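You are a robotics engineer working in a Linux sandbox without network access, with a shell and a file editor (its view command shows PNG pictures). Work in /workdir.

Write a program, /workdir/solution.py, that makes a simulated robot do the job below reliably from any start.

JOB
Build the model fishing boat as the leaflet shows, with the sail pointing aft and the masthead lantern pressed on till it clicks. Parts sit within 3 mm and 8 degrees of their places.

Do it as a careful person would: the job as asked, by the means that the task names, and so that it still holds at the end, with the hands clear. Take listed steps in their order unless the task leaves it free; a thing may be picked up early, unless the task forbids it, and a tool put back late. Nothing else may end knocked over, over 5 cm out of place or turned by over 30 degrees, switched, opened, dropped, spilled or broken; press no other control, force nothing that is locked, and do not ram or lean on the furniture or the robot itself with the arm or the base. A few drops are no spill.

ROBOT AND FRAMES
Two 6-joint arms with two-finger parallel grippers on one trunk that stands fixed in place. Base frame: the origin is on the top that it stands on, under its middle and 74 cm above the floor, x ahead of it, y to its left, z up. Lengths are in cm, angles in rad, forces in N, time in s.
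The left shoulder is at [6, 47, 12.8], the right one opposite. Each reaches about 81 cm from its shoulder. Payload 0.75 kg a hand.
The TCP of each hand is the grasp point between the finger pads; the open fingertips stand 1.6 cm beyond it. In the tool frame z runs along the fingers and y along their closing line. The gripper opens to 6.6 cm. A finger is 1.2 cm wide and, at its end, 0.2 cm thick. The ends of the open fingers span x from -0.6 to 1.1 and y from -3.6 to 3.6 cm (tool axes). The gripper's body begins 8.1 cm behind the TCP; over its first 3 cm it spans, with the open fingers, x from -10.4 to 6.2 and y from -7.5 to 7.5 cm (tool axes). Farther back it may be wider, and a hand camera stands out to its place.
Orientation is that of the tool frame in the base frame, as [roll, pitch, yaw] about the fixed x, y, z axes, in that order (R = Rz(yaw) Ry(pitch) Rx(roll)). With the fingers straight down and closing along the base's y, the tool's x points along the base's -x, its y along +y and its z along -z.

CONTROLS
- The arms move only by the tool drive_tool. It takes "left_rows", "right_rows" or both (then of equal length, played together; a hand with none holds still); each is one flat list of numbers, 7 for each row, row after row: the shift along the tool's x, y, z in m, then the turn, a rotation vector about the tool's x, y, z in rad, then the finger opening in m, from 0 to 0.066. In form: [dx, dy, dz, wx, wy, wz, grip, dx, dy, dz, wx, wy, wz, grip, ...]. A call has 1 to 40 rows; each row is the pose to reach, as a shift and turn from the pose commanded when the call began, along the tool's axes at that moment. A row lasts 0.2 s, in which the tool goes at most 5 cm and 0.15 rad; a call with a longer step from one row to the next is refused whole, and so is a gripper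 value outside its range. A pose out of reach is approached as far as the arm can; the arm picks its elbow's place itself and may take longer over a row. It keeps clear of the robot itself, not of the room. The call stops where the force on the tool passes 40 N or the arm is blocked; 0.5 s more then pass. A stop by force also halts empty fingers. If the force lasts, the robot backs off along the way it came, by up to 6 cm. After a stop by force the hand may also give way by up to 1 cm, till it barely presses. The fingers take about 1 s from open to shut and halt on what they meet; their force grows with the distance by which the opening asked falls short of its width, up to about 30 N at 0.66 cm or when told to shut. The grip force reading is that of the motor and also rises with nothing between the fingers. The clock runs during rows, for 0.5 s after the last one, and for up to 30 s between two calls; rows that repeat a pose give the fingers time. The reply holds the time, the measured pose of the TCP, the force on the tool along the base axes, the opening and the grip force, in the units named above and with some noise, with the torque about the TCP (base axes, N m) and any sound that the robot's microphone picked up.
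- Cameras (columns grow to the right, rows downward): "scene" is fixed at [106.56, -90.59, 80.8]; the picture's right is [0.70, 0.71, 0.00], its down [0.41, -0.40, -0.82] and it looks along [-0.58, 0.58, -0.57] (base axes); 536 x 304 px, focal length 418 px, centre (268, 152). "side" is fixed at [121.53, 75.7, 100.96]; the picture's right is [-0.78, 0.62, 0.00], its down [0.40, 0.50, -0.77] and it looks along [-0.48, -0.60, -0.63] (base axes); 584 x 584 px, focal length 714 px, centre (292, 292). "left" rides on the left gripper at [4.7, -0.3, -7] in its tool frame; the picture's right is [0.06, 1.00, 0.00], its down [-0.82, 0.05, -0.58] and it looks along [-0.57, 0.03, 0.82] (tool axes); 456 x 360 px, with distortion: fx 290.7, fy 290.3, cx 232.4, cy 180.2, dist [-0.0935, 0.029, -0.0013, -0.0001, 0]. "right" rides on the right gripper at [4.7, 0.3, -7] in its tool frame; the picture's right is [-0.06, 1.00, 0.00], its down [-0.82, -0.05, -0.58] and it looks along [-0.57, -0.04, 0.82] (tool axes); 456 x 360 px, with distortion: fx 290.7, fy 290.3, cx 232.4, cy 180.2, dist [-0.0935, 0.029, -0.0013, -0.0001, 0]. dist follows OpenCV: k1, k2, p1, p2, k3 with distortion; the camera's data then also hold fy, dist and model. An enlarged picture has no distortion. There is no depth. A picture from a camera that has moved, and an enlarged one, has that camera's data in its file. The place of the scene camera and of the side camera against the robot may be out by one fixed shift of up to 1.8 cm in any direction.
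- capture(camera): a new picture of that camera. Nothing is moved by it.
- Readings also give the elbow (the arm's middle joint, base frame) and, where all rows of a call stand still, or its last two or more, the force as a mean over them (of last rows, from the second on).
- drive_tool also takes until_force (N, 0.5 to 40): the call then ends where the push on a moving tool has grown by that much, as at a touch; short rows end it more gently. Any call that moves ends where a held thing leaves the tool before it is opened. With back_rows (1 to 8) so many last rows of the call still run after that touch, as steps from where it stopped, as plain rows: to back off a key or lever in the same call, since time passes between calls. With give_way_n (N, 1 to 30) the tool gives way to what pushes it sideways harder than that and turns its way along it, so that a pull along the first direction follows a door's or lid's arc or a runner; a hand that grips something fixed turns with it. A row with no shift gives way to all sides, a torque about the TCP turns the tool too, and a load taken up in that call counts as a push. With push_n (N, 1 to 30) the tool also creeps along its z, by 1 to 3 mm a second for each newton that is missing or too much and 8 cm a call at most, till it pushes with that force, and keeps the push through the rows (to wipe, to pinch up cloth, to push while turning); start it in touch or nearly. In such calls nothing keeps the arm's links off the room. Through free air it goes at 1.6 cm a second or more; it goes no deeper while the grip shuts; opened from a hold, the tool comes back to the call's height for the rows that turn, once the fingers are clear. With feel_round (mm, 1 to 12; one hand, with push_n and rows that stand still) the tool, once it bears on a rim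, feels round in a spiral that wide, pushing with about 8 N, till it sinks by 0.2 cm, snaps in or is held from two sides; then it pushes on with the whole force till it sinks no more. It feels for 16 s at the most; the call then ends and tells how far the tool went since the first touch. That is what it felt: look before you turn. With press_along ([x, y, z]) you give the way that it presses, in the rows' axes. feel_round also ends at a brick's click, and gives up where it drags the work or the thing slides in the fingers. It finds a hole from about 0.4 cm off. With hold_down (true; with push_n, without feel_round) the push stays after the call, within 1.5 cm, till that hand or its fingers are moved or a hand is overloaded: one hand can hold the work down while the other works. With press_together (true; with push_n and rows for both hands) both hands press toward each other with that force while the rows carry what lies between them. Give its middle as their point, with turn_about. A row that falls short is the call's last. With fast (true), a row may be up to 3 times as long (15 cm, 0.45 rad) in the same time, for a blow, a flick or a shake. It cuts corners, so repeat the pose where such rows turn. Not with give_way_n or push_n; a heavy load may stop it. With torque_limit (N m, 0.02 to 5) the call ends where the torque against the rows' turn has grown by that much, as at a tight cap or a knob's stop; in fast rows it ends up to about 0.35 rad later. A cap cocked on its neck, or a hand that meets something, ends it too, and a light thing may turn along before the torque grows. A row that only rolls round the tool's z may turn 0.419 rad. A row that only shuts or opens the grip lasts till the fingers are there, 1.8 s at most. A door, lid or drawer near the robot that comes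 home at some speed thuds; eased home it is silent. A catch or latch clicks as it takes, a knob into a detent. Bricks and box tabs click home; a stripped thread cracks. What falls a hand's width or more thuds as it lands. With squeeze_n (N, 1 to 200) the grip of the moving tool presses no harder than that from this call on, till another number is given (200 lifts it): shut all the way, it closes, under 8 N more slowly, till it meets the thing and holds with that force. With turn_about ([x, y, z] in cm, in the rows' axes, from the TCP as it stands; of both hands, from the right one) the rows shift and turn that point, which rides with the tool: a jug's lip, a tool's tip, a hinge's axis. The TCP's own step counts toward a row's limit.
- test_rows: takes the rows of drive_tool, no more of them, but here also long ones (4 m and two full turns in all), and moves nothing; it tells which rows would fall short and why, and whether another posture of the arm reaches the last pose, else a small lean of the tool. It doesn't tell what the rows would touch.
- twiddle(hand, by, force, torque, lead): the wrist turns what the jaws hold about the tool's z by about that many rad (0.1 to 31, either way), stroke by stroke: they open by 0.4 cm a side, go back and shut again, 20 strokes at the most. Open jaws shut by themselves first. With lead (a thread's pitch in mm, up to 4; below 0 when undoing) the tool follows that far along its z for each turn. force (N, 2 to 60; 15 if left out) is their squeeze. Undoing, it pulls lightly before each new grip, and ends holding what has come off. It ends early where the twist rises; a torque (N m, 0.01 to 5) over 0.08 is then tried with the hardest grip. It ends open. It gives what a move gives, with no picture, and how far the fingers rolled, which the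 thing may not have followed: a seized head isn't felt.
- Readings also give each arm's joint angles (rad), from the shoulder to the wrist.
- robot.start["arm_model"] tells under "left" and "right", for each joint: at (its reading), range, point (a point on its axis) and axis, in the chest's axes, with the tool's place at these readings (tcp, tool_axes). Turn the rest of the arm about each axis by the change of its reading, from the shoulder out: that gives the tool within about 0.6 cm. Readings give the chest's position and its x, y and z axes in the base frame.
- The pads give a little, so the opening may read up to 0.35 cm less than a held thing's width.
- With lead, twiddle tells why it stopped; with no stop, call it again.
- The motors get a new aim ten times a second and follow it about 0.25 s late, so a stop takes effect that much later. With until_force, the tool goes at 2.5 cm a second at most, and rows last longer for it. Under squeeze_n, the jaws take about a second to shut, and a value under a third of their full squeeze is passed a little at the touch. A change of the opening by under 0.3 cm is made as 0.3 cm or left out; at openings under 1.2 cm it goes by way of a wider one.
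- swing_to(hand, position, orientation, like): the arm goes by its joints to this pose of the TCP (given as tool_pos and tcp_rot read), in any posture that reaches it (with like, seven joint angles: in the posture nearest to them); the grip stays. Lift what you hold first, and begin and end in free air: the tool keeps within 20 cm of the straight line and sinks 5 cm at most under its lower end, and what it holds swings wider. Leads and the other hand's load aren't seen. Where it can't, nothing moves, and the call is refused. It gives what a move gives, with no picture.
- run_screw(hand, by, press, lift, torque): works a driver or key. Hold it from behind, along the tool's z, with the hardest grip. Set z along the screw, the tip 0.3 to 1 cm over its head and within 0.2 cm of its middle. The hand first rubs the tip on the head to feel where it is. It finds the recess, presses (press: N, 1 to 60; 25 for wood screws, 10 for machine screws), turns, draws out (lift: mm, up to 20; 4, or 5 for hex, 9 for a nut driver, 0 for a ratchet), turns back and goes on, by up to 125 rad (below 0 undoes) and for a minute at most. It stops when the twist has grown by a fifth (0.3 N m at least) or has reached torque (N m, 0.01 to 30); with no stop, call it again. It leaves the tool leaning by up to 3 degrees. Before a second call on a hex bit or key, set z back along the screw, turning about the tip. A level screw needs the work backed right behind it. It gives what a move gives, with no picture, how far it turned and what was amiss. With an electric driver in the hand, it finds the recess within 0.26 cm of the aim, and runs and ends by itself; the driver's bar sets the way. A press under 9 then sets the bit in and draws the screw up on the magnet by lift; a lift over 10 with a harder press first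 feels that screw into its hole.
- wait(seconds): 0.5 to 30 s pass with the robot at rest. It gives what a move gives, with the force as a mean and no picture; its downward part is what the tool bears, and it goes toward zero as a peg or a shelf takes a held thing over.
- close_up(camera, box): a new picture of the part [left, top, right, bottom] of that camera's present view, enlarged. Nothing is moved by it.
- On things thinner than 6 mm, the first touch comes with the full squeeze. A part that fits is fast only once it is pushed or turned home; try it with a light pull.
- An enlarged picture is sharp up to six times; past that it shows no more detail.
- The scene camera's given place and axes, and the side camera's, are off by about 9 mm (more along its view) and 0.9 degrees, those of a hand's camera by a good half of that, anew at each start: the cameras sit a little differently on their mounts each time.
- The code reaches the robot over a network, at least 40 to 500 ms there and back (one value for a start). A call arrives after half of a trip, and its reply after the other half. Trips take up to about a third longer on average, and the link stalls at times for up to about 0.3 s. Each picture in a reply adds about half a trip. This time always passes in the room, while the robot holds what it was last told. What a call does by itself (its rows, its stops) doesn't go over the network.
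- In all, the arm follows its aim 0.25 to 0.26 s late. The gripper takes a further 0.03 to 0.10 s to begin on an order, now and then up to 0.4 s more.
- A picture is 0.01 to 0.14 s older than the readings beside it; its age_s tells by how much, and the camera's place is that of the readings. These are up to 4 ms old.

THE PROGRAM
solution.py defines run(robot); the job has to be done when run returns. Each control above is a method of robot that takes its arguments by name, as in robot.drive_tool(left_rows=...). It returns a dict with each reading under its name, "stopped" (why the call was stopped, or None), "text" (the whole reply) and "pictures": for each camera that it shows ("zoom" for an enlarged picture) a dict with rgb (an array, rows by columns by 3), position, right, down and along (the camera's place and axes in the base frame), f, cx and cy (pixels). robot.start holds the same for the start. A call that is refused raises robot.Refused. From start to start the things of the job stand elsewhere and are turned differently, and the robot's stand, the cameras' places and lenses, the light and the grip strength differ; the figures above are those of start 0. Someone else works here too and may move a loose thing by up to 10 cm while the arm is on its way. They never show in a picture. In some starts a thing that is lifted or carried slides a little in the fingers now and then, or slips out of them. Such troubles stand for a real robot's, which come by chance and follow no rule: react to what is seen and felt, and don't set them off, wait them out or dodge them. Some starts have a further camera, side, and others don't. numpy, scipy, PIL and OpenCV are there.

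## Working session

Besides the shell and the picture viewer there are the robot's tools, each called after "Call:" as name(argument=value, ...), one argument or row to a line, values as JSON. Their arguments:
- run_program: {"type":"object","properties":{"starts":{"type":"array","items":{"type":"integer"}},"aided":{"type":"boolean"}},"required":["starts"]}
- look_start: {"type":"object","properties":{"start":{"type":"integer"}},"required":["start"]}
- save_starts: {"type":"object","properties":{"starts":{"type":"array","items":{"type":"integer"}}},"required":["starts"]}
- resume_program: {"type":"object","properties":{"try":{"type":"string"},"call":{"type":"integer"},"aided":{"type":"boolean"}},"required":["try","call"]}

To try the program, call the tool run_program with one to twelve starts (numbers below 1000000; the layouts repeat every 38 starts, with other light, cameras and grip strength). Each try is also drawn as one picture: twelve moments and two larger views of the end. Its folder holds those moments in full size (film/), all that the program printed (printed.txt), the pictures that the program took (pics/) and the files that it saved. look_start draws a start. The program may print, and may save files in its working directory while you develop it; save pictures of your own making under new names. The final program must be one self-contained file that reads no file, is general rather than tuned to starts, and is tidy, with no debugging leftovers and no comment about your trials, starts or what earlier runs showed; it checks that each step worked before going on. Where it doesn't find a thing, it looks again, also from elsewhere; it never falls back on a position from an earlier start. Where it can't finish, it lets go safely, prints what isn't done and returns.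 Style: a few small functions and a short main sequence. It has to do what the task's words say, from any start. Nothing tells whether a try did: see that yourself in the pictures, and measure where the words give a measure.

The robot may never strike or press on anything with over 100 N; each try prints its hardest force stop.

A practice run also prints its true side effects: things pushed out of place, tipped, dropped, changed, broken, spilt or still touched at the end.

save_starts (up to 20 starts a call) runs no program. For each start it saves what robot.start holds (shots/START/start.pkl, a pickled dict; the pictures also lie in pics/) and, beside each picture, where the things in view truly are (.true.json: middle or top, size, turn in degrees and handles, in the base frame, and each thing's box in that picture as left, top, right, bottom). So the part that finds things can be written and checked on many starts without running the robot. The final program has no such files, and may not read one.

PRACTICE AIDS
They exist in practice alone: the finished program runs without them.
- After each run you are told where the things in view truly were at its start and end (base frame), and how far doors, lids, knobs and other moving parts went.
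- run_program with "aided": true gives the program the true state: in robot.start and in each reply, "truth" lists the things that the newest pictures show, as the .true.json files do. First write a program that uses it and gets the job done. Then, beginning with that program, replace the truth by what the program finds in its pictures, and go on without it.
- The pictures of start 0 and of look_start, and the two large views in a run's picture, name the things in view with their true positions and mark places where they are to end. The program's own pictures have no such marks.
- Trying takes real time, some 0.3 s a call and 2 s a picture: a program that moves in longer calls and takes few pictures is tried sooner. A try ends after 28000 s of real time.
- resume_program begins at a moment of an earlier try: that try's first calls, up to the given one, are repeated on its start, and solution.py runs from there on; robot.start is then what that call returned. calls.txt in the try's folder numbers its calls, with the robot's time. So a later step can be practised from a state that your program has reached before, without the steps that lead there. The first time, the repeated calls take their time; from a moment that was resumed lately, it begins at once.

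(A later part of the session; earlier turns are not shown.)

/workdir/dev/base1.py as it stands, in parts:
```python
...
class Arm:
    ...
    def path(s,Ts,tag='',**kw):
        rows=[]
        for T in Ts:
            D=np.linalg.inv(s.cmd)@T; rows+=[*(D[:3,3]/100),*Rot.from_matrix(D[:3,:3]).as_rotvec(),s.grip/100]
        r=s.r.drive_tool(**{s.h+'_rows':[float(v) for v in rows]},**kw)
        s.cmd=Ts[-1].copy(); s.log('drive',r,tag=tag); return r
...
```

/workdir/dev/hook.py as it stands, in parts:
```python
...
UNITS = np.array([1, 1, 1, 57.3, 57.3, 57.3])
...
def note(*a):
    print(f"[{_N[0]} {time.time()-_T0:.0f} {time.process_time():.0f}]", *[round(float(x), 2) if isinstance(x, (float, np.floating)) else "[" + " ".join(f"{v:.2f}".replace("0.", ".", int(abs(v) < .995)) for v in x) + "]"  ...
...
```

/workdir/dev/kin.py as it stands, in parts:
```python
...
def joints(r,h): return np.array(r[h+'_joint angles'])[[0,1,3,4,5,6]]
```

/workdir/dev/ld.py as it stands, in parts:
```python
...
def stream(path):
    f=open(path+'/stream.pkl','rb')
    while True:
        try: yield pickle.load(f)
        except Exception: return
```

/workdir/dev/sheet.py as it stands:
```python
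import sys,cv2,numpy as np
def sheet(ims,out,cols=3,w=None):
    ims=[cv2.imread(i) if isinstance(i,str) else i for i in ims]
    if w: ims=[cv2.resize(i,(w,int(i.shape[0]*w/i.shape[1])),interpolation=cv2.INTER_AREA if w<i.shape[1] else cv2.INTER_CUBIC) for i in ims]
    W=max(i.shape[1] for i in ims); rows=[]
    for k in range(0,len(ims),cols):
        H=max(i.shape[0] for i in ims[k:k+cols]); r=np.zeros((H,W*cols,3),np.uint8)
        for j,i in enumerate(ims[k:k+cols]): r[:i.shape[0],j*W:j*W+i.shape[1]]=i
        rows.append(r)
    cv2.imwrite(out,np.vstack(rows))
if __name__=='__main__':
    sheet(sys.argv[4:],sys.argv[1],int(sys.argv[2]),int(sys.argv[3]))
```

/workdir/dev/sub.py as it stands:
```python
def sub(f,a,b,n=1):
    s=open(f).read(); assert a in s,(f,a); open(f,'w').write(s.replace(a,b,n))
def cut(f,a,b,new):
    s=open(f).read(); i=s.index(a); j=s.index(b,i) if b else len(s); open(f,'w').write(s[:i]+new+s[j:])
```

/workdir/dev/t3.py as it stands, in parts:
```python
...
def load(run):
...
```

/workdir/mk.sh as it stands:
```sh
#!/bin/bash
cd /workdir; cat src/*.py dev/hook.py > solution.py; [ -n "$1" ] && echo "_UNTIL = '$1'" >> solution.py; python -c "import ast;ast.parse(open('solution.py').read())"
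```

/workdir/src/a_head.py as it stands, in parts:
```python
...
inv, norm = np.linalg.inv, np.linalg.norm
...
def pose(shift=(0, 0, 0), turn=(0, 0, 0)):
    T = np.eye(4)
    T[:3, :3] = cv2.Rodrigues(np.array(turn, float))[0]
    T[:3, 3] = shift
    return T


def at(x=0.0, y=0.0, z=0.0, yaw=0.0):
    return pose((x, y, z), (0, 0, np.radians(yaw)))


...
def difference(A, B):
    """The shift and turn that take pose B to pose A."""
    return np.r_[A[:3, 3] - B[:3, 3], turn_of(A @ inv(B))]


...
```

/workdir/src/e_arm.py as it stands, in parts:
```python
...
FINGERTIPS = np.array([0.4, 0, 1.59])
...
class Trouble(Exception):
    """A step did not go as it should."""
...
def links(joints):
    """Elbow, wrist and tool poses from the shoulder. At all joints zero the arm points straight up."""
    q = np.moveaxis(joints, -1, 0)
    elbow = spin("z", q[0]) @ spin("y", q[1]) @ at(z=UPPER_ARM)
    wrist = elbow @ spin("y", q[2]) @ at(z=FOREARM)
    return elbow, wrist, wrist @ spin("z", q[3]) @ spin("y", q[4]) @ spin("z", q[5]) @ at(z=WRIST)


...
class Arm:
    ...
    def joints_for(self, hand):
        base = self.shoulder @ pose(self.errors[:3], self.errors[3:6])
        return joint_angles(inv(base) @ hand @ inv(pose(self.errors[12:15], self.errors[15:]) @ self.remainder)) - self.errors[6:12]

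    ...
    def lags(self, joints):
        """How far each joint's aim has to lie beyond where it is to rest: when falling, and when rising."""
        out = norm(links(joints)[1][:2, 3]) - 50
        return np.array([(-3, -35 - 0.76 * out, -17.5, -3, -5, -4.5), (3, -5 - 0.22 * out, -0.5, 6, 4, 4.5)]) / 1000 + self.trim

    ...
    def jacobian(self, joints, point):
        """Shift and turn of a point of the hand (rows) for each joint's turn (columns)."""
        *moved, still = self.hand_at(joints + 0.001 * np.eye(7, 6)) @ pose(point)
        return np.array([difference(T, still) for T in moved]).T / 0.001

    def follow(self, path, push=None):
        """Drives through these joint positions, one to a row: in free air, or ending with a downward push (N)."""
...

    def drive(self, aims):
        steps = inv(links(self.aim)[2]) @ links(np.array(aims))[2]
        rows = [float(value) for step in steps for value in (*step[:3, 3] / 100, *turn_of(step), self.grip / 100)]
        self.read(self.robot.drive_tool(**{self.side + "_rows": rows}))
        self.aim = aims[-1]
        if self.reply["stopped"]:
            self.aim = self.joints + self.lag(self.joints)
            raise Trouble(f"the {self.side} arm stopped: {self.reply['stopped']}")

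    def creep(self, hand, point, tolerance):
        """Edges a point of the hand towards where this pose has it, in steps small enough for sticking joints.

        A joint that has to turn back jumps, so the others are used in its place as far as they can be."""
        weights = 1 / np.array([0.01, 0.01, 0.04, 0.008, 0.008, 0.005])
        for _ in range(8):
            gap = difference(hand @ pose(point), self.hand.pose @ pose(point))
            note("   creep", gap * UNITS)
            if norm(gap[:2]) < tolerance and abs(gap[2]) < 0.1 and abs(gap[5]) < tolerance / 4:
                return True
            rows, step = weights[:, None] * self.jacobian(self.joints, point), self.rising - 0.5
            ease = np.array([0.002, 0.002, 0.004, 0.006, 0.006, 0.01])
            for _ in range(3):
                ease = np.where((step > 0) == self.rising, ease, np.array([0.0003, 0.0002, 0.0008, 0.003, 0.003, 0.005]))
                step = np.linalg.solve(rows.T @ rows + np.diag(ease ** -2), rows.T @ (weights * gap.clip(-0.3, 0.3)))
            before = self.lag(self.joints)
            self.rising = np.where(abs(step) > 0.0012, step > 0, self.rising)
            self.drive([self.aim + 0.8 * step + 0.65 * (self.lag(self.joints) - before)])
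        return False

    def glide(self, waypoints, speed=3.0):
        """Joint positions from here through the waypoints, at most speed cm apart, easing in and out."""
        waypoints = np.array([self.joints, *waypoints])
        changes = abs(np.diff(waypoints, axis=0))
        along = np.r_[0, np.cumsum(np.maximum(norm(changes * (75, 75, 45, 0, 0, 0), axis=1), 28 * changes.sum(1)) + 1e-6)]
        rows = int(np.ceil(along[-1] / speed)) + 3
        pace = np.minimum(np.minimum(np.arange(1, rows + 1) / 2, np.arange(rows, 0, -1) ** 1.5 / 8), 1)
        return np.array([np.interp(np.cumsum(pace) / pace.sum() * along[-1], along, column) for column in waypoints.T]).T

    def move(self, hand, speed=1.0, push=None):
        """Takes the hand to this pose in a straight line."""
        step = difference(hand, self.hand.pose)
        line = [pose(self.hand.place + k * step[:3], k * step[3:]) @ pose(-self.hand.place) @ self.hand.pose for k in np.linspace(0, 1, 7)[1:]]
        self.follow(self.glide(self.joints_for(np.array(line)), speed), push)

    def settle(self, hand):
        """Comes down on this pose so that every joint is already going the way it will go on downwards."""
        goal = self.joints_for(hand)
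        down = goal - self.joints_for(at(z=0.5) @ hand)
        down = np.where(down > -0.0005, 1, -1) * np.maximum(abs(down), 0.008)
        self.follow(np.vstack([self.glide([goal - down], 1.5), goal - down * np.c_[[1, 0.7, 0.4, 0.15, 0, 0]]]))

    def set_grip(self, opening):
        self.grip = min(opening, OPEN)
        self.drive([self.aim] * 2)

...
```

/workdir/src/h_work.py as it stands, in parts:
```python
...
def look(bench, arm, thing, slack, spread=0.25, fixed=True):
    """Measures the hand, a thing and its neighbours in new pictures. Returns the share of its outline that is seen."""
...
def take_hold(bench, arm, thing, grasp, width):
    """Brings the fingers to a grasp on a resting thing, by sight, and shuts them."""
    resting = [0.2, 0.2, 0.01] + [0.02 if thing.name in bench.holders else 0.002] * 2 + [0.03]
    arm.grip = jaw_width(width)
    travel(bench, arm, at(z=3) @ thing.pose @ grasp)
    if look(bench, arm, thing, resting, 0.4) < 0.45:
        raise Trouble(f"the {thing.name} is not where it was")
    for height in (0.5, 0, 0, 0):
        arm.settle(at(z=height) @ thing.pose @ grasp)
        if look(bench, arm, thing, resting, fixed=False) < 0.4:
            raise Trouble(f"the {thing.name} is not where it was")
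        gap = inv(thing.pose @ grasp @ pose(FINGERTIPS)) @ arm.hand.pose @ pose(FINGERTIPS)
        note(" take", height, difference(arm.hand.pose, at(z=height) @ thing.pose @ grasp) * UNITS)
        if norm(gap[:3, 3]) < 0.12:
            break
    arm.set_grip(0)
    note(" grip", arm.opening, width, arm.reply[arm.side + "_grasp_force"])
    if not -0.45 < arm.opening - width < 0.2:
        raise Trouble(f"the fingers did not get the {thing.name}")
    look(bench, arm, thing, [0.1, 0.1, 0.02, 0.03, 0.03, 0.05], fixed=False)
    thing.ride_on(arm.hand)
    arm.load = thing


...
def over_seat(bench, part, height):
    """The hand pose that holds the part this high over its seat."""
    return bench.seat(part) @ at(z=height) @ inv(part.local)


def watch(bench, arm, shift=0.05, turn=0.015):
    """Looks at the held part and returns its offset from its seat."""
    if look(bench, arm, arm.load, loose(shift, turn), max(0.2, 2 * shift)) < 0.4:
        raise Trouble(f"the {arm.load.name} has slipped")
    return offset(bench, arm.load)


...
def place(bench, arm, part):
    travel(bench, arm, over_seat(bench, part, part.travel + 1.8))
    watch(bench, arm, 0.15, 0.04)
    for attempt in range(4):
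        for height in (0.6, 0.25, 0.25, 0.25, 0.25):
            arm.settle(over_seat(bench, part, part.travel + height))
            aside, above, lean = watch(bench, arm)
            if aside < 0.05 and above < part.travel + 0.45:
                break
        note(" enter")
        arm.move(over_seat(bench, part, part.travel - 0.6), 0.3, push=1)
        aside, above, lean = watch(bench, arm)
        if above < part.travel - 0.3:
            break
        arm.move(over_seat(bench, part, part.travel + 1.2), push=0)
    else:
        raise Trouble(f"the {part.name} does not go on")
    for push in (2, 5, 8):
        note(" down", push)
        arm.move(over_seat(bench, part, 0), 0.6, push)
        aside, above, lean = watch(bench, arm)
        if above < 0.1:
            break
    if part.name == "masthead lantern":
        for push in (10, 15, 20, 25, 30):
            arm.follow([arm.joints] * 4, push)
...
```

View /workdir/tmp/st.png

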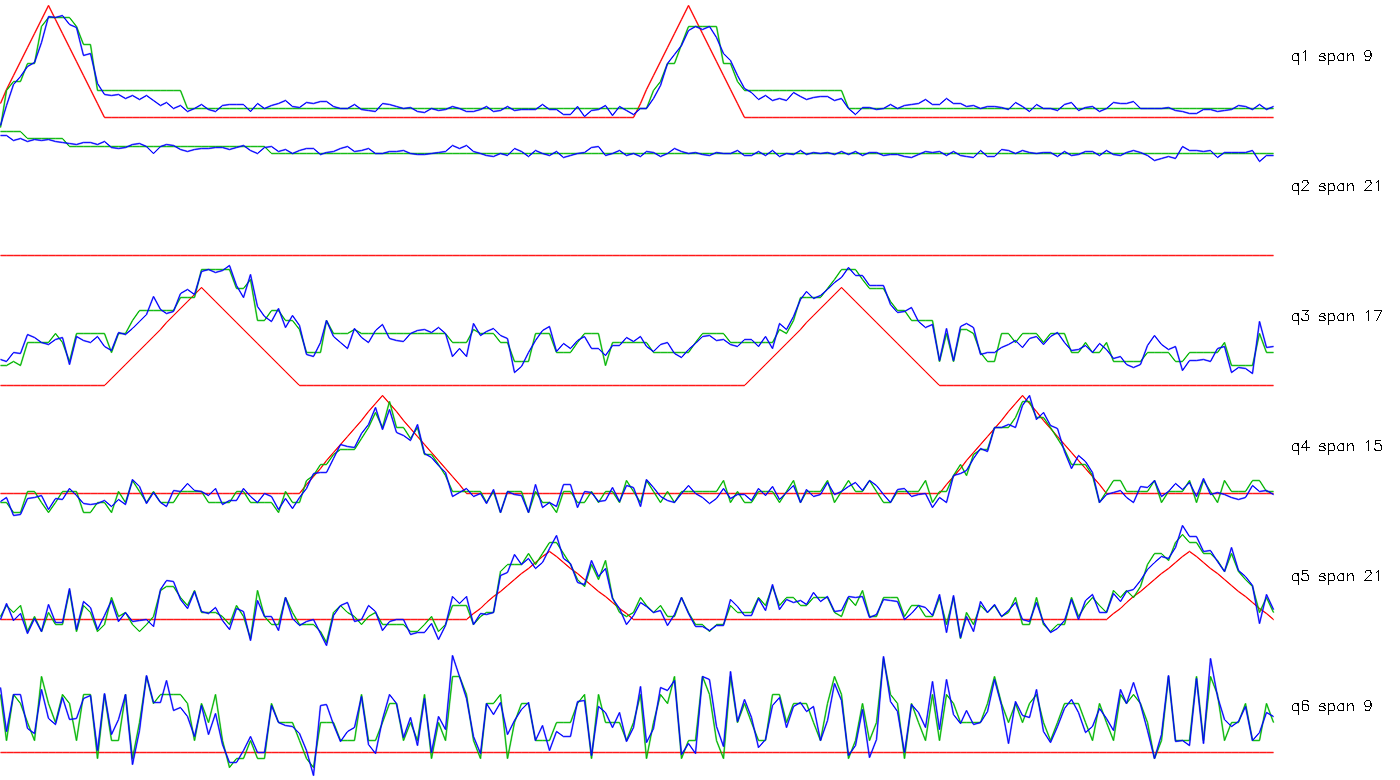

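```bash
cd /workdir && python - <<'E'
import sys; sys.path.insert(0,'/workdir/dev')
from ld import *
L=pickle.load(open('runs/013_start12/log.pkl','rb'))
A,Q=[np.array([l[k] for l in L]) for k in (1,2)]; J=np.array([l[0] for l in L])
for below in (0,2.5,8,12):
    P=lambda q:(links(q)[2]@pose((0,0,below)))[:,:3,3]
    E=(P(Q)-P(A))@at(yaw=54)[:3,:3]*10
    print(below,[ (j,E[J==j].std(0).round(2),(np.diff(E[J==j],axis=0).std(0)/1.414).round(2)) for j in (2,3,4)])
E
```

```text
0 [(2, array([0.47, 0.37, 1.07]), array([0.37, 0.28, 0.49])), (3, array([0.45, 0.33, 0.6 ]), array([0.4 , 0.28, 0.41])), (4, array([0.45, 0.29, 0.82]), array([0.36, 0.27, 0.5 ]))]
2.5 [(2, array([0.52, 0.4 , 1.08]), array([0.42, 0.3 , 0.5 ])), (3, array([0.51, 0.37, 0.61]), array([0.45, 0.31, 0.41])), (4, array([0.5 , 0.32, 0.83]), array([0.4 , 0.31, 0.5 ]))]
8 [(2, array([0.64, 0.45, 1.11]), array([0.52, 0.36, 0.51])), (3, array([0.64, 0.45, 0.63]), array([0.57, 0.4 , 0.42])), (4, array([0.62, 0.39, 0.84]), array([0.49, 0.38, 0.51]))]
12 [(2, array([0.73, 0.49, 1.14]), array([0.6 , 0.4 , 0.52])), (3, array([0.73, 0.51, 0.65]), array([0.65, 0.46, 0.43])), (4, array([0.7 , 0.44, 0.86]), array([0.56, 0.43, 0.52]))]
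```

```bash
cd /workdir
python - <<'E'
import sys; sys.path.insert(0,'dev')
from sub import *
sub('src/e_arm.py',"[(-3, -35 - 0.76 * out, -17.5, -3, -5, -4.5), (3, -5 - 0.22 * out, -0.5, 6, 4, 4.5)]","[(-2, -33 - 0.76 * out, -14, -2, -5, -2), (2, -5 - 0.22 * out, -3, 3, 1, 2)]")
cut('src/e_arm.py','    def creep','    def glide','''    def shift(self, gap, point, rows=3):
        """Moves a point of the hand by a small shift and turn, leaving the sticky shoulder joint alone."""
        weights = 1 / np.array([0.01, 0.01, 0.02, 0.01, 0.01, 0.005])
        effect = weights[:, None] * self.jacobian(self.joints, point)
        ease = np.array([0.001, 1e-5, 0.01, 0.01, 0.01, 0.02])
        step = np.linalg.solve(effect.T @ effect + np.diag(ease ** -2), effect.T @ (weights * gap))
        self.drive(self.aim + step * np.minimum(np.arange(1, rows + 1) / (rows - 2), 1)[:, None])

    def creep(self, hand, point, tolerance):
        """Edges a point of the hand to where this pose has it, going by the readings."""
        for _ in range(8):
            gap = difference(hand @ pose(point), self.hand.pose @ pose(point))
            note("   creep", gap * UNITS)
            if norm(gap[:2]) < tolerance and abs(gap[2]) < 0.1 and abs(gap[5]) < tolerance / 4:
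                return
            self.shift(0.75 * gap.clip(-0.5, 0.5), point)

''')
cut('src/e_arm.py','    def settle','    def set_grip','')
sub('src/e_arm.py','''    def drive(self, aims):
        steps = inv(links(self.aim)[2]) @ links(np.array(aims))[2]
''','''    def drive(self, aims):
        """Sends these aims for the joints. The wrist quivers meanwhile, since the arm ignores very small steps."""
        quiver = np.resize([0, 0.014], len(aims))[::-1, None] * np.eye(6)[5]
        steps = inv(links(self.aim)[2]) @ links(aims + quiver)[2]
''')
sub('src/e_arm.py',"self.follow(self.glide(self.joints_for(np.array(line)), speed), push)","path = self.glide(self.joints_for(np.array(line)), speed)\n        self.follow([*path, path[-1]], push)")
cut('src/h_work.py','    for height in (0.5, 0, 0, 0):','    arm.set_grip(0)','''    arm.move(at(z=0.4) @ thing.pose @ grasp)
    if look(bench, arm, thing, resting, fixed=False) < 0.4:
        raise Trouble(f"the {thing.name} is not where it was")
    arm.creep(thing.pose @ grasp, FINGERTIPS, 0.1)
''')
cut('src/h_work.py','    for attempt in range(4):','    else:\n        raise Trouble(f"the {part.name} does not go on")','''    arm.move(over_seat(bench, part, part.travel + 0.6))
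    for attempt in range(5):
        arm.creep(over_seat(bench, part, part.travel + 0.3), part.local[:3, 3], 0.1)
        watch(bench, arm)
        arm.creep(over_seat(bench, part, part.travel + 0.15), part.local[:3, 3], 0.05)
        note(" enter")
        arm.shift(np.array([0, 0, -0.75, 0, 0, 0]), part.local[:3, 3], 12)
        aside, above, lean = watch(bench, arm, fixed=False)
        if above < part.travel - 0.25:
            break
        arm.shift(np.array([0, 0, 0.9, 0, 0, 0]), part.local[:3, 3], 5)
''')
sub('src/h_work.py',"turn=0.015):","turn=0.015, fixed=True):")
sub('src/h_work.py',"max(0.2, 2 * shift))","max(0.2, 2 * shift), fixed)")
sub('src/h_work.py',"watch(bench, arm, 0.15, 0.04)","watch(bench, arm, 0.25, 0.06)")
E
./mk.sh
```

```text
(no output)
```

Call:
run_program(
  starts=[12,0,2,5],
  aided=true,
)

```text
start 12: the program ran to its end; ended at 589 s after 371 calls; force stops 0; side effects: none; picture: runs/014_start12/film.png
truly, at the start (base frame, cm): model boat hull middle [49.0, -5.0, 6.2], turned 90.0 degrees; cabin block middle [47.9, -39.8, 1.7], turned 99.0 degrees; wheelhouse block middle [46.5, -30.9, 1.9], turned 99.0 degrees; wheelhouse roof middle [56.2, -38.5, 1.7], turned 99.0 degrees; boat funnel middle [54.4, -29.6, 3.1], turned 99.0 degrees; red side lantern middle [64.5, -39.2, 1.4], turned 99.0 degrees; green side lantern middle [63.6, -33.8, 1.4], turned 99.0 degrees; model lifebuoy middle [62.7, -27.8, 1.0], turned 99.0 degrees; foremast middle [45.1, 24.0, 6.5], turned 90.0 degrees; mizzen sail middle [45.1, 32.6, 6.0], turned 90.0 degrees; hatch cover middle [53.6, 24.6, 1.4], turned 90.0 degrees; model capstan middle [53.6, 34.1, 1.8], turned 90.0 degrees; lookout barrel middle [62.1, 24.6,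 1.2], turned 90.0 degrees; masthead lantern middle [62.1, 34.1, 1.6], turned 90.0 degrees; boat leaflet middle [18.2, -0.4, 13.3], turned 95.0 degrees; teal parts tray middle [55.1, -34.6, 0.6], turned 99.0 degrees
truly, at the end (base frame, cm): model boat hull middle [39.7, 3.1, 6.2], turned 71.0 degrees; cabin block middle [38.2, -1.1, 7.4], turned 71.0 degrees; wheelhouse block middle [38.2, -1.2, 10.0], turned 70.0 degrees; wheelhouse roof middle [38.2, -1.1, 12.6], turned 71.0 degrees; boat funnel middle [36.4, -6.2, 8.8], turned 145.0 degrees; red side lantern middle [37.3, 1.4, 13.5], turned 146.0 degrees; green side lantern middle [40.5, 0.3, 13.5], turned 111.0 degrees; model lifebuoy middle [37.8, -2.6, 13.1], turned 134.0 degrees; foremast middle [45.1, 24.0, 6.5], turned 90.0 degrees; mizzen sail middle [45.1, 32.6, 6.0], turned 90.0 degrees; hatch cover middle [53.6, 24.6, 1.4], turned 90.0 degrees; model capstan middle [53.6, 34.1, 1.8], turned 90.0 degrees; lookout barrel middle [62.1, 24.6, 1.2], turned 90.0 degrees; masthead lantern middle [62.1, 34.1, 1.6], turned 90.0 degrees; boat leaflet middle [18.2, -0.4, 13.3], turned 95.0 degrees; teal parts tray middle [55.1, -34.6, 0.6], turned 99.0 degrees
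pick(bench, part), part)
                 ~~~~^^^^^^^^^^^^^
  File "solution.py", line 1227, in pick
    raise Trouble(f"the {part.name} is out of reach")
<run_path>.Trouble: the sail is out of reach

start 0: the program ran to its end; ended at 141 s after 41 calls; force stops 0; side effects: none; picture: runs/014_start0/film.png
truly, at the start (base frame, cm): model boat hull middle [49.0, -5.0, 6.2], turned 90.0 degrees; cabin block middle [47.8, -39.9, 1.7], turned 93.0 degrees; wheelhouse block middle [47.3, -30.9, 1.9], turned 93.0 degrees; wheelhouse roof middle [56.3, -39.5, 1.7], turned 93.0 degrees; boat funnel middle [55.3, -30.5, 3.1], turned 93.0 degrees; red side lantern middle [64.4, -41.1, 1.4], turned 93.0 degrees; green side lantern middle [64.1, -35.6, 1.4], turned 93.0 degrees; model lifebuoy middle [63.8, -29.6, 1.0], turned 93.0 degrees; foremast middle [43.4, 24.2, 6.5], turned 91.0 degrees; mizzen sail middle [43.2, 32.7, 6.0], turned 91.0 degrees; hatch cover middle [51.8, 24.9, 1.4], turned 91.0 degrees; model capstan middle [51.6, 34.4, 1.8], turned 91.0 degrees; lookout barrel middle [60.3, 25.1, 1.2], turned 91.0 degrees; masthead lantern middle [60.1, 34.6, 1.6], turned 91.0 degrees; boat leaflet middle [19.3, -1.6, 13.3], turned 91.0 degrees; teal parts tray middle [51.7, 29.4, 1.2], turned 91.0 degrees
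truly, at the end (base frame, cm): model boat hull middle [43.7, 0.5, 6.2], turned 83.0 degrees; cabin block middle [47.8, -39.9, 1.7], turned 93.0 degrees; wheelhouse block middle [47.3, -30.9, 1.9], turned 93.0 degrees; wheelhouse roof middle [56.3, -39.5, 1.7], turned 93.0 degrees; boat funnel middle [55.3, -30.5, 3.1], turned 93.0 degrees; red side lantern middle [64.4, -41.1, 1.4], turned 93.0 degrees; green side lantern middle [64.1, -35.6, 1.4], turned 93.0 degrees; model lifebuoy middle [63.8, -29.6, 1.0], turned 93.0 degrees; foremast middle [43.4, 24.2, 6.5], turned 91.0 degrees; mizzen sail middle [43.2, 32.7, 6.0], turned 91.0 degrees; hatch cover middle [51.8, 24.9, 1.4], turned 91.0 degrees; model capstan middle [51.6, 34.4, 1.8], turned 91.0 degrees; lookout barrel middle [60.3, 25.1, 1.2], turned 91.0 degrees; masthead lantern middle [60.1, 34.6, 1.6], turned 91.0 degrees; boat leaflet middle [19.3, -1.6, 13.3], turned 91.0 degrees; teal parts tray middle [51.7, 29.4, 1.2], turned 91.0 degrees
he {self.side} arm stopped: {self.reply['stopped']}")
<run_path>.Trouble: the left arm stopped: stopped in row 36 (left hand): the held thing left the tool; the commanded pose is now the measured one

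start 2: the program ran to its end; ended at 770 s after 382 calls; force stops 0; side effects: boat green light is still touched; picture: runs/014_start2/film.png
truly, at the start (base frame, cm): model boat hull middle [49.4, -7.8, 6.2], turned -7.0 degrees; cabin block middle [44.5, -36.7, 1.7], turned 86.0 degrees; wheelhouse block middle [45.2, -27.7, 1.9], turned 86.0 degrees; wheelhouse roof middle [53.0, -37.3, 1.7], turned 86.0 degrees; boat funnel middle [53.2, -28.3, 3.1], turned 86.0 degrees; red side lantern middle [60.8, -39.9, 1.4], turned 86.0 degrees; green side lantern middle [61.2, -34.4, 1.4], turned 86.0 degrees; model lifebuoy middle [61.7, -28.4, 1.0], turned 86.0 degrees; foremast middle [43.6, 21.8, 6.5], turned 90.0 degrees; mizzen sail middle [43.6, 30.3, 6.0], turned 90.0 degrees; hatch cover middle [52.1, 22.2, 1.4], turned 90.0 degrees; model capstan middle [52.1, 31.7, 1.8], turned 90.0 degrees; lookout barrel middle [60.6, 22.2, 1.2], turned 90.0 degrees; masthead lantern middle [60.6, 31.7, 1.6], turned 90.0 degrees; boat leaflet middle [18.9, -0.4, 13.3], turned 98.0 degrees; teal parts tray middle [52.1, 26.7, 1.2], turned 90.0 degrees
truly, at the end (base frame, cm): model boat hull middle [41.3, -0.2, 6.2], turned 66.0 degrees; cabin block middle [39.5, -4.3, 7.4], turned 67.0 degrees; wheelhouse block middle [39.5, -4.3, 10.0], turned 67.0 degrees; wheelhouse roof middle [39.5, -4.3, 12.6], turned 66.0 degrees; boat funnel middle [53.2, -28.3, 3.1], turned 86.0 degrees; red side lantern middle [38.8, -1.8, 13.5], turned 140.0 degrees; green side lantern middle [41.9, -3.2, 14.5], turned 92.0 degrees; model lifebuoy middle [61.7, -28.4, 1.0], turned 86.0 degrees; foremast middle [43.6, 21.8, 6.5], turned 90.0 degrees; mizzen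 sail middle [43.6, 30.3, 6.0], turned 90.0 degrees; hatch cover middle [52.1, 22.2, 1.4], turned 90.0 degrees; model capstan middle [52.1, 31.7, 1.8], turned 90.0 degrees; lookout barrel middle [60.6, 22.2, 1.2], turned 90.0 degrees; masthead lantern middle [60.6, 31.7, 1.6], turned 90.0 degrees; boat leaflet middle [18.9, -0.4, 13.3], turned 98.0 degrees; teal parts tray middle [52.1, 26.7, 1.2], turned 90.0 degrees
t), part)
    ~~~~~^^^^^^^^^^^^^^^^^^^^^^^^^^^^^^^^
  File "solution.py", line 1254, in place
    raise Trouble(f"the {part.name} does not go on")
<run_path>.Trouble: the green lantern does not go on

start 5: the program ran to its end; ended at 129 s after 40 calls; force stops 0; side effects: none; picture: runs/014_start5/film.png
truly, at the start (base frame, cm): model boat hull middle [49.0, 5.0, 6.2], turned 90.0 degrees; cabin block middle [45.2, -32.6, 1.7], turned 99.0 degrees; wheelhouse block middle [43.8, -23.7, 1.9], turned 99.0 degrees; wheelhouse roof middle [53.6, -31.2, 1.7], turned 99.0 degrees; boat funnel middle [51.7, -22.4, 3.1], turned 99.0 degrees; red side lantern middle [61.8, -31.9, 1.4], turned 99.0 degrees; green side lantern middle [60.9, -26.5, 1.4], turned 99.0 degrees; model lifebuoy middle [60.0, -20.5, 1.0], turned 99.0 degrees; foremast middle [45.7, 33.7, 6.5], turned 86.0 degrees; mizzen sail middle [46.3, 42.2, 6.0], turned 86.0 degrees; hatch cover middle [54.2, 33.6, 1.4], turned 86.0 degrees; model capstan middle [54.9, 43.1, 1.8], turned 86.0 degrees; lookout barrel middle [62.7, 33.0, 1.2], turned 86.0 degrees; masthead lantern middle [63.4, 42.5, 1.6], turned 86.0 degrees; boat leaflet middle [20.2, -3.1, 13.3], turned 100.0 degrees; teal parts tray middle [52.5, -27.3, 0.6], turned 99.0 degrees
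truly, at the end (base frame, cm): model boat hull middle [43.8, 5.8, 6.2], turned 85.0 degrees; cabin block middle [45.2, -32.6, 1.7], turned 99.0 degrees; wheelhouse block middle [43.8, -23.7, 1.9], turned 99.0 degrees; wheelhouse roof middle [53.6, -31.2, 1.7], turned 99.0 degrees; boat funnel middle [51.7, -22.4, 3.1], turned 99.0 degrees; red side lantern middle [61.8, -31.9, 1.4], turned 99.0 degrees; green side lantern middle [60.9, -26.5, 1.4], turned 99.0 degrees; model lifebuoy middle [60.0, -20.5, 1.0], turned 99.0 degrees; foremast middle [45.7, 33.7, 6.5], turned 86.0 degrees; mizzen sail middle [46.3, 42.2, 6.0], turned 86.0 degrees; hatch cover middle [54.2, 33.6, 1.4], turned 86.0 degrees; model capstan middle [54.9, 43.1, 1.8], turned 86.0 degrees; lookout barrel middle [62.7, 33.0, 1.2], turned 86.0 degrees; masthead lantern middle [63.4, 42.5, 1.6], turned 86.0 degrees; boat leaflet middle [20.2, -3.1, 13.3], turned 100.0 degrees; teal parts tray middle [54.5, 38.1, 1.2], turned 86.0 degrees
he {self.side} arm stopped: {self.reply['stopped']}")
<run_path>.Trouble: the left arm stopped: stopped in row 24 (left hand): the held thing left the tool; the commanded pose is now the measured one
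```

```bash
cd /workdir && for s in 0 5; do sed -n '/CHECKPOINT calibrated/,/Traceback/p' runs/014_start$s/notes.txt | cut -c1-220; done; grep -E "PICK|enter|DONE|grip|down" runs/014_start12/notes.txt | cut -d']' -f2- | tr '\n' ' '; echo; sed -n '/PICK green/,/Traceback/p' runs/014_start2/notes.txt | cut -c1-170 | head -70
```

```text
[28 153 35] CHECKPOINT calibrated
[28 153 35] berth [41.00 1.50 70.00] 1.08 inf
[28 153 35] hull left 4.45 35.0 [41.00 1.50] 70.0
[33 166 37]   look hull 0.81 0.81 0.77 hand [.02 -.06 .05 .08 .02 .02] thing [.01 -.00 -.00 -.00 -.08 .02]
[35 171 37]   look hull 0.81 0.81 0.79 hand [.01 .01 .02 .14 .05 .11] thing [.01 -.04 -.00 -.02 -.03 -.06]
[35 171 37]    creep [.03 -.14 -.28 -.34 -.25 -.22]
[36 172 37]    creep [-.04 .00 -.11 .15 .27 .01]
[37 173 37]    creep [-.03 -.01 -.10 .15 .27 .00]
[38 175 37]  grip 4.46 4.45 30.0
[39 176 38]   look hull 0.8 0.8 0.79 hand [-.03 .00 -.01 .01 -.09 -.09] thing [-.01 .00 -.00 -.02 -.06 .02]
[40 180 38] [-.04 .22 .48] 4.46
[41 192 38] TEXT drive_tool ['stopped in row 36 (left hand): the held thing left the tool; the commanded pose is now the measured one']
[41 192 38] Traceback (most recent call last):
[28 151 35] CHECKPOINT calibrated
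[28 151 36] berth [41.00 6.00 78.00] 0.95 4.77
[28 152 36] hull left 3.45 20.0 [41.00 6.00] 78.0
[33 163 38]   look hull 0.81 0.81 0.79 hand [-.03 .01 .01 -.11 .24 -.04] thing [.00 -.01 -.00 .00 -.01 .00]
[35 167 38]   look hull 0.83 0.83 0.83 hand [.00 .00 -.03 .08 -.06 .00] thing [-.00 -.00 .00 -.01 .01 -.08]
[35 167 38]    creep [-.03 -.02 -.53 -.08 .25 .09]
[36 168 38]    creep [.06 .04 -.05 -.03 .20 -.25]
[37 169 38]  grip 3.46 3.45 25.9
[38 170 38]   look hull 0.81 0.81 0.82 hand [-.03 .01 .02 .01 .01 -.00] thing [.01 -.00 -.00 -.11 -.03 -.10]
[39 173 38] [-.17 .08 -.05] 3.46
[40 182 38] TEXT drive_tool ['stopped in row 24 (left hand): the held thing left the tool; the commanded pose is now the measured one']
[40 182 38] Traceback (most recent call last):
  grip 3.46 3.45 32.9  PICK cabin right 1.42 12.0 5.0   grip 4.89 5.0 33.3   enter   down 2  DONE cabin [.02 .03 .34]  PICK wheelhouse right 0.77 12.0 4.0   grip 3.87 4.0 33.1   enter   down 2  DONE wheelhouse [.04 .04 .19]  PICK roof right 2.48 12.0 5.4   grip 5.3 5.4 33.1   enter   enter   enter   enter   down 2  DONE roof [.06 .01 .34]  PICK red lantern right 2.09 19.98 1.4   grip 1.29 1.4 33.5   enter   enter   down 2  DONE red lantern [.03 .01 .57]  PICK green lantern right 2.59 19.86 1.4   grip 1.29 1.4 32.9   enter   down 2  DONE green lantern [.02 .02 .99]  PICK lifebuoy right 4.56 11.73 3.0   grip 2.81 3.0 33.0   enter   down 2  DONE lifebuoy [.06 -.01 1.21]  PICK funnel right 0.06 20.0 2.4   grip 2.2 2.4 33.2   enter   enter   down 2  DONE funnel [.03 .02 .19] 
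[295 845 86] PICK green lantern right 2.34 11.75 1.4
[299 853 87]   look green lantern 0.76 0.0 0.77 hand [.00 .01 -.15 -.18 .14 -.01] thing [-.02 .01 -.00 -.02 .00 .10]
[301 856 87]   look green lantern 0.74 0.0 0.75 hand [-.12 -.06 -.05 .34 -.22 -.13] thing [-.01 -.02 .00 -.00 .00 -.03]
[301 856 87]    creep [-.11 .09 -.36 -.33 .41 .08]
[302 858 87]    creep [.22 .13 .08 -.31 -.06 .23]
[303 859 87]    creep [.02 .05 .05 -.43 .38 -.17]
[304 860 87]  grip 1.22 1.4 33.4
[305 861 87]   look green lantern 0.74 0.0 0.75 hand [.10 .05 .19 -.04 -.15 -.02] thing [-.03 .06 .00 -.28 .17 -.04]
[310 880 89]   look green lantern 0.75 0.81 0.77 hand [.02 .00 -.01 -.05 .02 .09] thing [.02 .00 .00 .11 2.00 -.09]
[310 880 89]   offset [-.26 .01 2.08 1.78 2.54 .30]
[311 886 89]    creep [-.08 .09 -.25 -.06 -.01 .29]
[312 888 89]    creep [-.05 -.02 -.20 -.09 .10 .00]
[313 890 89]    creep [.05 -.05 -.12 -.11 -.15 -.26]
[314 892 89]    creep [.05 -.06 .11 -.22 -.19 .11]
[315 894 89]    creep [.01 .09 .23 .21 -.09 .22]
[316 896 89]    creep [.08 .01 .19 .05 -.27 -.18]
[317 898 89]    creep [.02 .03 .09 .02 -.04 .18]
[320 902 91]   look green lantern 0.76 0.81 0.78 hand [.02 .00 .02 -.00 .01 -.04] thing [-.01 -.00 .01 .03 -.19 .00]
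[320 902 91]   offset [-.04 -.02 1.11 -.11 -.14 -.32]
[320 902 91]    creep [-.00 .05 -.06 -.08 .16 .32]
[320 902 91]  enter
[322 912 91]   look green lantern 0.75 0.8 0.79 hand [-.04 .02 .01 .01 -.06 .07] thing [.00 .00 -.01 .02 -.00 -.01]
[322 912 91]   offset [.08 -.06 .94 -.33 -.51 -.11]
[323 917 91]    creep [.05 .13 -.12 .04 .34 .18]
[324 919 91]    creep [-.04 -.09 -.45 -.57 .66 .31]
[325 921 91]    creep [-.04 -.05 -.45 -.36 .62 -.28]
[326 923 91]    creep [-.01 .00 .33 -.30 .45 -.01]
[327 926 91]    creep [.06 .09 -.04 .03 .21 .06]
[328 928 91]    creep [-.02 -.04 -.20 -.42 .47 -.08]
[329 930 91]    creep [.01 -.02 .09 -.41 .41 .20]
[332 935 93]   look green lantern 0.75 0.81 0.78 hand [.03 -.01 -.00 -.05 .02 -.08] thing [-.00 .00 .00 -.05 -.23 .01]
[332 935 93]   offset [.05 -.01 1.11 -.35 -.72 -.09]
[332 935 93]    creep [-.03 -.04 -.06 -.51 .62 .09]
[333 939 93]    creep [.06 .07 .03 -.03 .31 -.12]
[334 941 93]    creep [.00 -.03 .01 -.37 .55 .11]
[334 941 93]  enter
[336 948 94]   look green lantern 0.75 0.8 0.79 hand [-.07 -.07 .02 .09 -.22 -.01] thing [.00 .00 -.01 -.01 -.05 -.01]
[336 948 94]   offset [.15 .00 .95 -.70 -1.52 -.25]
[337 954 94]    creep [.11 .12 .03 -.74 .97 .31]
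[338 956 94]    creep [.03 -.00 -.30 -1.12 1.32 .21]
[339 958 94]    creep [-.07 -.13 -.34 -1.28 1.57 -.32]
[340 959 94]    creep [-.02 -.06 -.18 -1.13 1.38 -.02]
[341 961 94]    creep [-.08 -.01 -.18 -1.02 1.54 .02]
[342 964 94]    creep [.05 .06 .28 -.78 1.08 -.09]
[343 967 94]    creep [.08 .09 .29 -.74 .97 .25]
[344 969 94]    creep [.07 .07 .16 -.68 1.12 -.12]
[348 976 96]   look green lantern 0.76 0.81 0.77 hand [.08 .07 -.02 -.09 .20 .03] thing [-.00 -.00 .01 .04 .10 .02]
[348 976 96]   offset [.11 -.00 1.20 -.56 -1.11 .07]
[348 976 96]    creep [-.05 -.09 -.15 -.78 .97 -.06]
[349 979 96]    creep [-.12 -.06 -.05 -.70 1.06 .25]
[350 981 96]    creep [.03 -.01 -.06 -.42 .81 -.40]
[350 981 96]  enter
[352 988 96]   look green lantern 0.75 0.8 0.78 hand [-.05 -.02 .03 .08 -.14 .05] thing [.01 -.00 -.02 .03 -.03 -.00]
[352 988 96]   offset [.10 .04 .94 -.77 -1.34 .19]
[353 992 96]    creep [.15 .05 -.36 -.65 .92 -.03]
[354 994 96]    creep [-.07 -.13 -.25 -1.09 1.43 -.21]
[355 996 96]    creep [-.05 -.11 -.25 -1.09 1.42 .08]
[356 998 96]    creep [.12 .12 .11 -.48 .92 .17]
[357 999 96]    creep [-.01 .03 .11 -.71 1.20 .14]
[358 1001 96]    creep [.01 .02 .22 -.58 1.20 -.18]
[359 1003 96]    creep [.10 .05 .25 -.60 .94 -.15]
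[360 1005 96]    creep [.00 -.07 -.02 -.88 1.20 -.07]
[363 1009 98]   look green lantern 0.74 0.81 0.77 hand [.02 -.01 .01 -.16 .11 .26] thing [-.01 .00 .02 -.14 .11 .03]
[363 1009 98]   offset [.09 .01 1.21 -.52 -1.10 .55]
[363 1009 98]    creep [-.03 -.09 -.16 -.79 .92 -.55]
[364 1013 98]    creep [-.06 .02 -.11 -.69 1.08 .06]
[365 1014 98]    creep [-.02 .04 .06 -.60 .87 -.11]
[365 1014 98]  enter
[367 1022 98]   look green lantern 0.76 0.8 0.79 hand [-.07 -.03 -.04 .15 -.28 -.16] thing [.00 .00 -.00 -.09 -.07 .03]
[367 1022 98]   offset [.12 -.04 .92 -1.02 -2.10 -.40]
```

```bash
cd /workdir && for s in 12 2; do grep -E -A2 "PICK| enter" runs/014_start$s/notes.txt | grep -E "PICK|offset" | cut -d']' -f2- ; done; python - <<'E'
import sys; sys.path.insert(0,'/workdir/dev')
from ld import *
for s in (0,5):
    S=list(stream(f'runs/014_start{s}')); r=S[-1][2]; print({k:r[k] for k in r if k.startswith('left') or k=='stopped'})
E
ls runs/014_start5/film
```

```text
 PICK cabin right 1.42 12.0 5.0
   offset [.04 .01 5.74 .82 -.52 .02]
 PICK wheelhouse right 0.77 12.0 4.0
   offset [-.00 -.03 3.21 .06 -.08 .04]
 PICK roof right 2.48 12.0 5.4
   offset [.08 -.09 .77 -.08 -.31 .09]
   offset [.10 -.04 .80 .13 -.19 .42]
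   offset [.22 -.13 .87 -.07 -.39 .02]
   offset [-.04 .01 .21 .43 .25 .22]
 PICK red lantern right 2.09 19.98 1.4
   offset [-.07 .01 .74 -.29 .16 -.24]
   offset [-.01 .04 .41 -.61 -.07 -.24]
 PICK green lantern right 2.59 19.86 1.4
   offset [-.04 -.00 .46 .19 -.36 -.04]
 PICK lifebuoy right 4.56 11.73 3.0
   offset [-.06 .03 .53 .22 -.09 -.29]
 PICK funnel right 0.06 20.0 2.4
   offset [.29 -.19 1.65 -.64 -1.53 -.14]
   offset [-.05 .02 1.16 -.33 -1.06 .15]
 PICK cabin right 1.26 12.0 5.0
   offset [.17 -.01 6.08 -.02 -1.00 -.37]
   offset [.33 -.05 6.18 -.39 -1.25 .03]
   offset [.11 -.00 6.04 .05 -.88 -.12]
   offset [.00 .03 5.44 .13 -.76 .06]
 PICK wheelhouse right 0.53 12.0 4.0
   offset [.00 -.04 3.16 -.00 -.05 -.07]
 PICK roof right 2.38 12.0 5.4
   offset [.29 -.07 .88 -.07 -.62 .27]
   offset [.30 -.07 .88 -.14 -.68 .10]
   offset [.07 -.03 .30 .02 -.09 .20]
 PICK red lantern right 1.83 11.95 1.4
   offset [-.09 .03 .49 -.05 .32 .03]
 PICK green lantern right 2.34 11.75 1.4
   offset [.08 -.06 .94 -.33 -.51 -.11]
   offset [.15 .00 .95 -.70 -1.52 -.25]
   offset [.10 .04 .94 -.77 -1.34 .19]
   offset [.12 -.04 .92 -1.02 -2.10 -.40]
   offset [.17 -.01 .91 -.92 -2.38 -.37]
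{'stopped': 'stopped in row 36 (left hand): the held thing left the tool; the commanded pose is now the measured one', 'left_tool_pos': [42.58, 3.32, 8.94], 'left_tcp_rot': [3.082, 0.576, 1.232], 'left_contact_force': [1.5, -0.7, 0.6], 'left_moment': [0.07, 0.14, -0.06], 'left_gripper_width': 0.0, 'left_grasp_force': 23.7, 'left_joint angles': [0.702, 0.62, 0.0, 1.225, 0.583, 1.086, -1.414], 'left_elbow': [22.99, 32.59, 33.78], "left joints allow a turn about the tool's z of": [1.571, -4.363]}
{'stopped': 'stopped in row 24 (left hand): the held thing left the tool; the commanded pose is now the measured one', 'left_tool_pos': [42.35, 8.65, 9.24], 'left_tcp_rot': [-3.075, 0.283, 3.073], 'left_contact_force': [2.6, -3.4, 0.7], 'left_moment': [0.25, 0.14, 0.03], 'left_gripper_width': 0.0, 'left_grasp_force': 15.4, 'left_joint angles': [0.871, 0.478, 0.0, 1.374, -0.178, 1.049, 0.862], 'left_elbow': [18.3, 32.4, 36.69], "left joints allow a turn about the tool's z of": [3.84, -2.094]}
00_0s.png
01_4s.png
02_39s.png
03_45s.png
04_55s.png
05_69s.png
06_79s.png
07_97s.png
08_104s.png
09_114s.png
10_129s.png
11_129s.png
```

```bash
cd /workdir && ls && ls src dev runs tmp && wc -l src/*.py && cat mk.sh
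```

```text
dev
mk.sh
old
pics
runs
shots
solution.py
src
start0
tmp
dev:
P.json
base0.py
base1.py
bundle.py
hook.py
kin.py
ld.py
load.py
pmodels.py
sheet.py
sub.py
t1.py
t10.py
t11.py
t12.py
t13.py
t14.py
t15.py
t16.py
t2.py
t3.py
t4.py
t5.py
t6.py
t7.py
t8.py
t9.py
x1.py
x2.py

runs:
003_start0
004_start18
005_start0
006_start0
006_start13
006_start7
007_start0
007_start1
007_start2
007_start3
008_start0
008_start11
009_start11
009_start12
010_start12
011_start12
012_start12
013_start12
014_start0
014_start12
014_start2
014_start5

src:
a_head.py
b_shape.py
c_models.py
d_fit.py
e_arm.py
f_bench.py
g_plan.py
h_work.py

tmp:
a.png
a.txt
all_scene.png
all_side.png
b.png
b.txt
c.png
cal_007_start0.pkl
cal_007_start1.pkl
cal_007_start2.pkl
cal_007_start3.pkl
cams.pkl
lay.pkl
lay.png
o0
o1
o2
o3
st.png
   59 src/a_head.py
  117 src/b_shape.py
  157 src/c_models.py
  300 src/d_fit.py
  181 src/e_arm.py
  147 src/f_bench.py
  173 src/g_plan.py
  157 src/h_work.py
 1291 total
#!/bin/bash
cd /workdir; cat src/*.py dev/hook.py > solution.py; [ -n "$1" ] && echo "_UNTIL = '$1'" >> solution.py; python -c "import ast;ast.parse(open('solution.py').read())"
```

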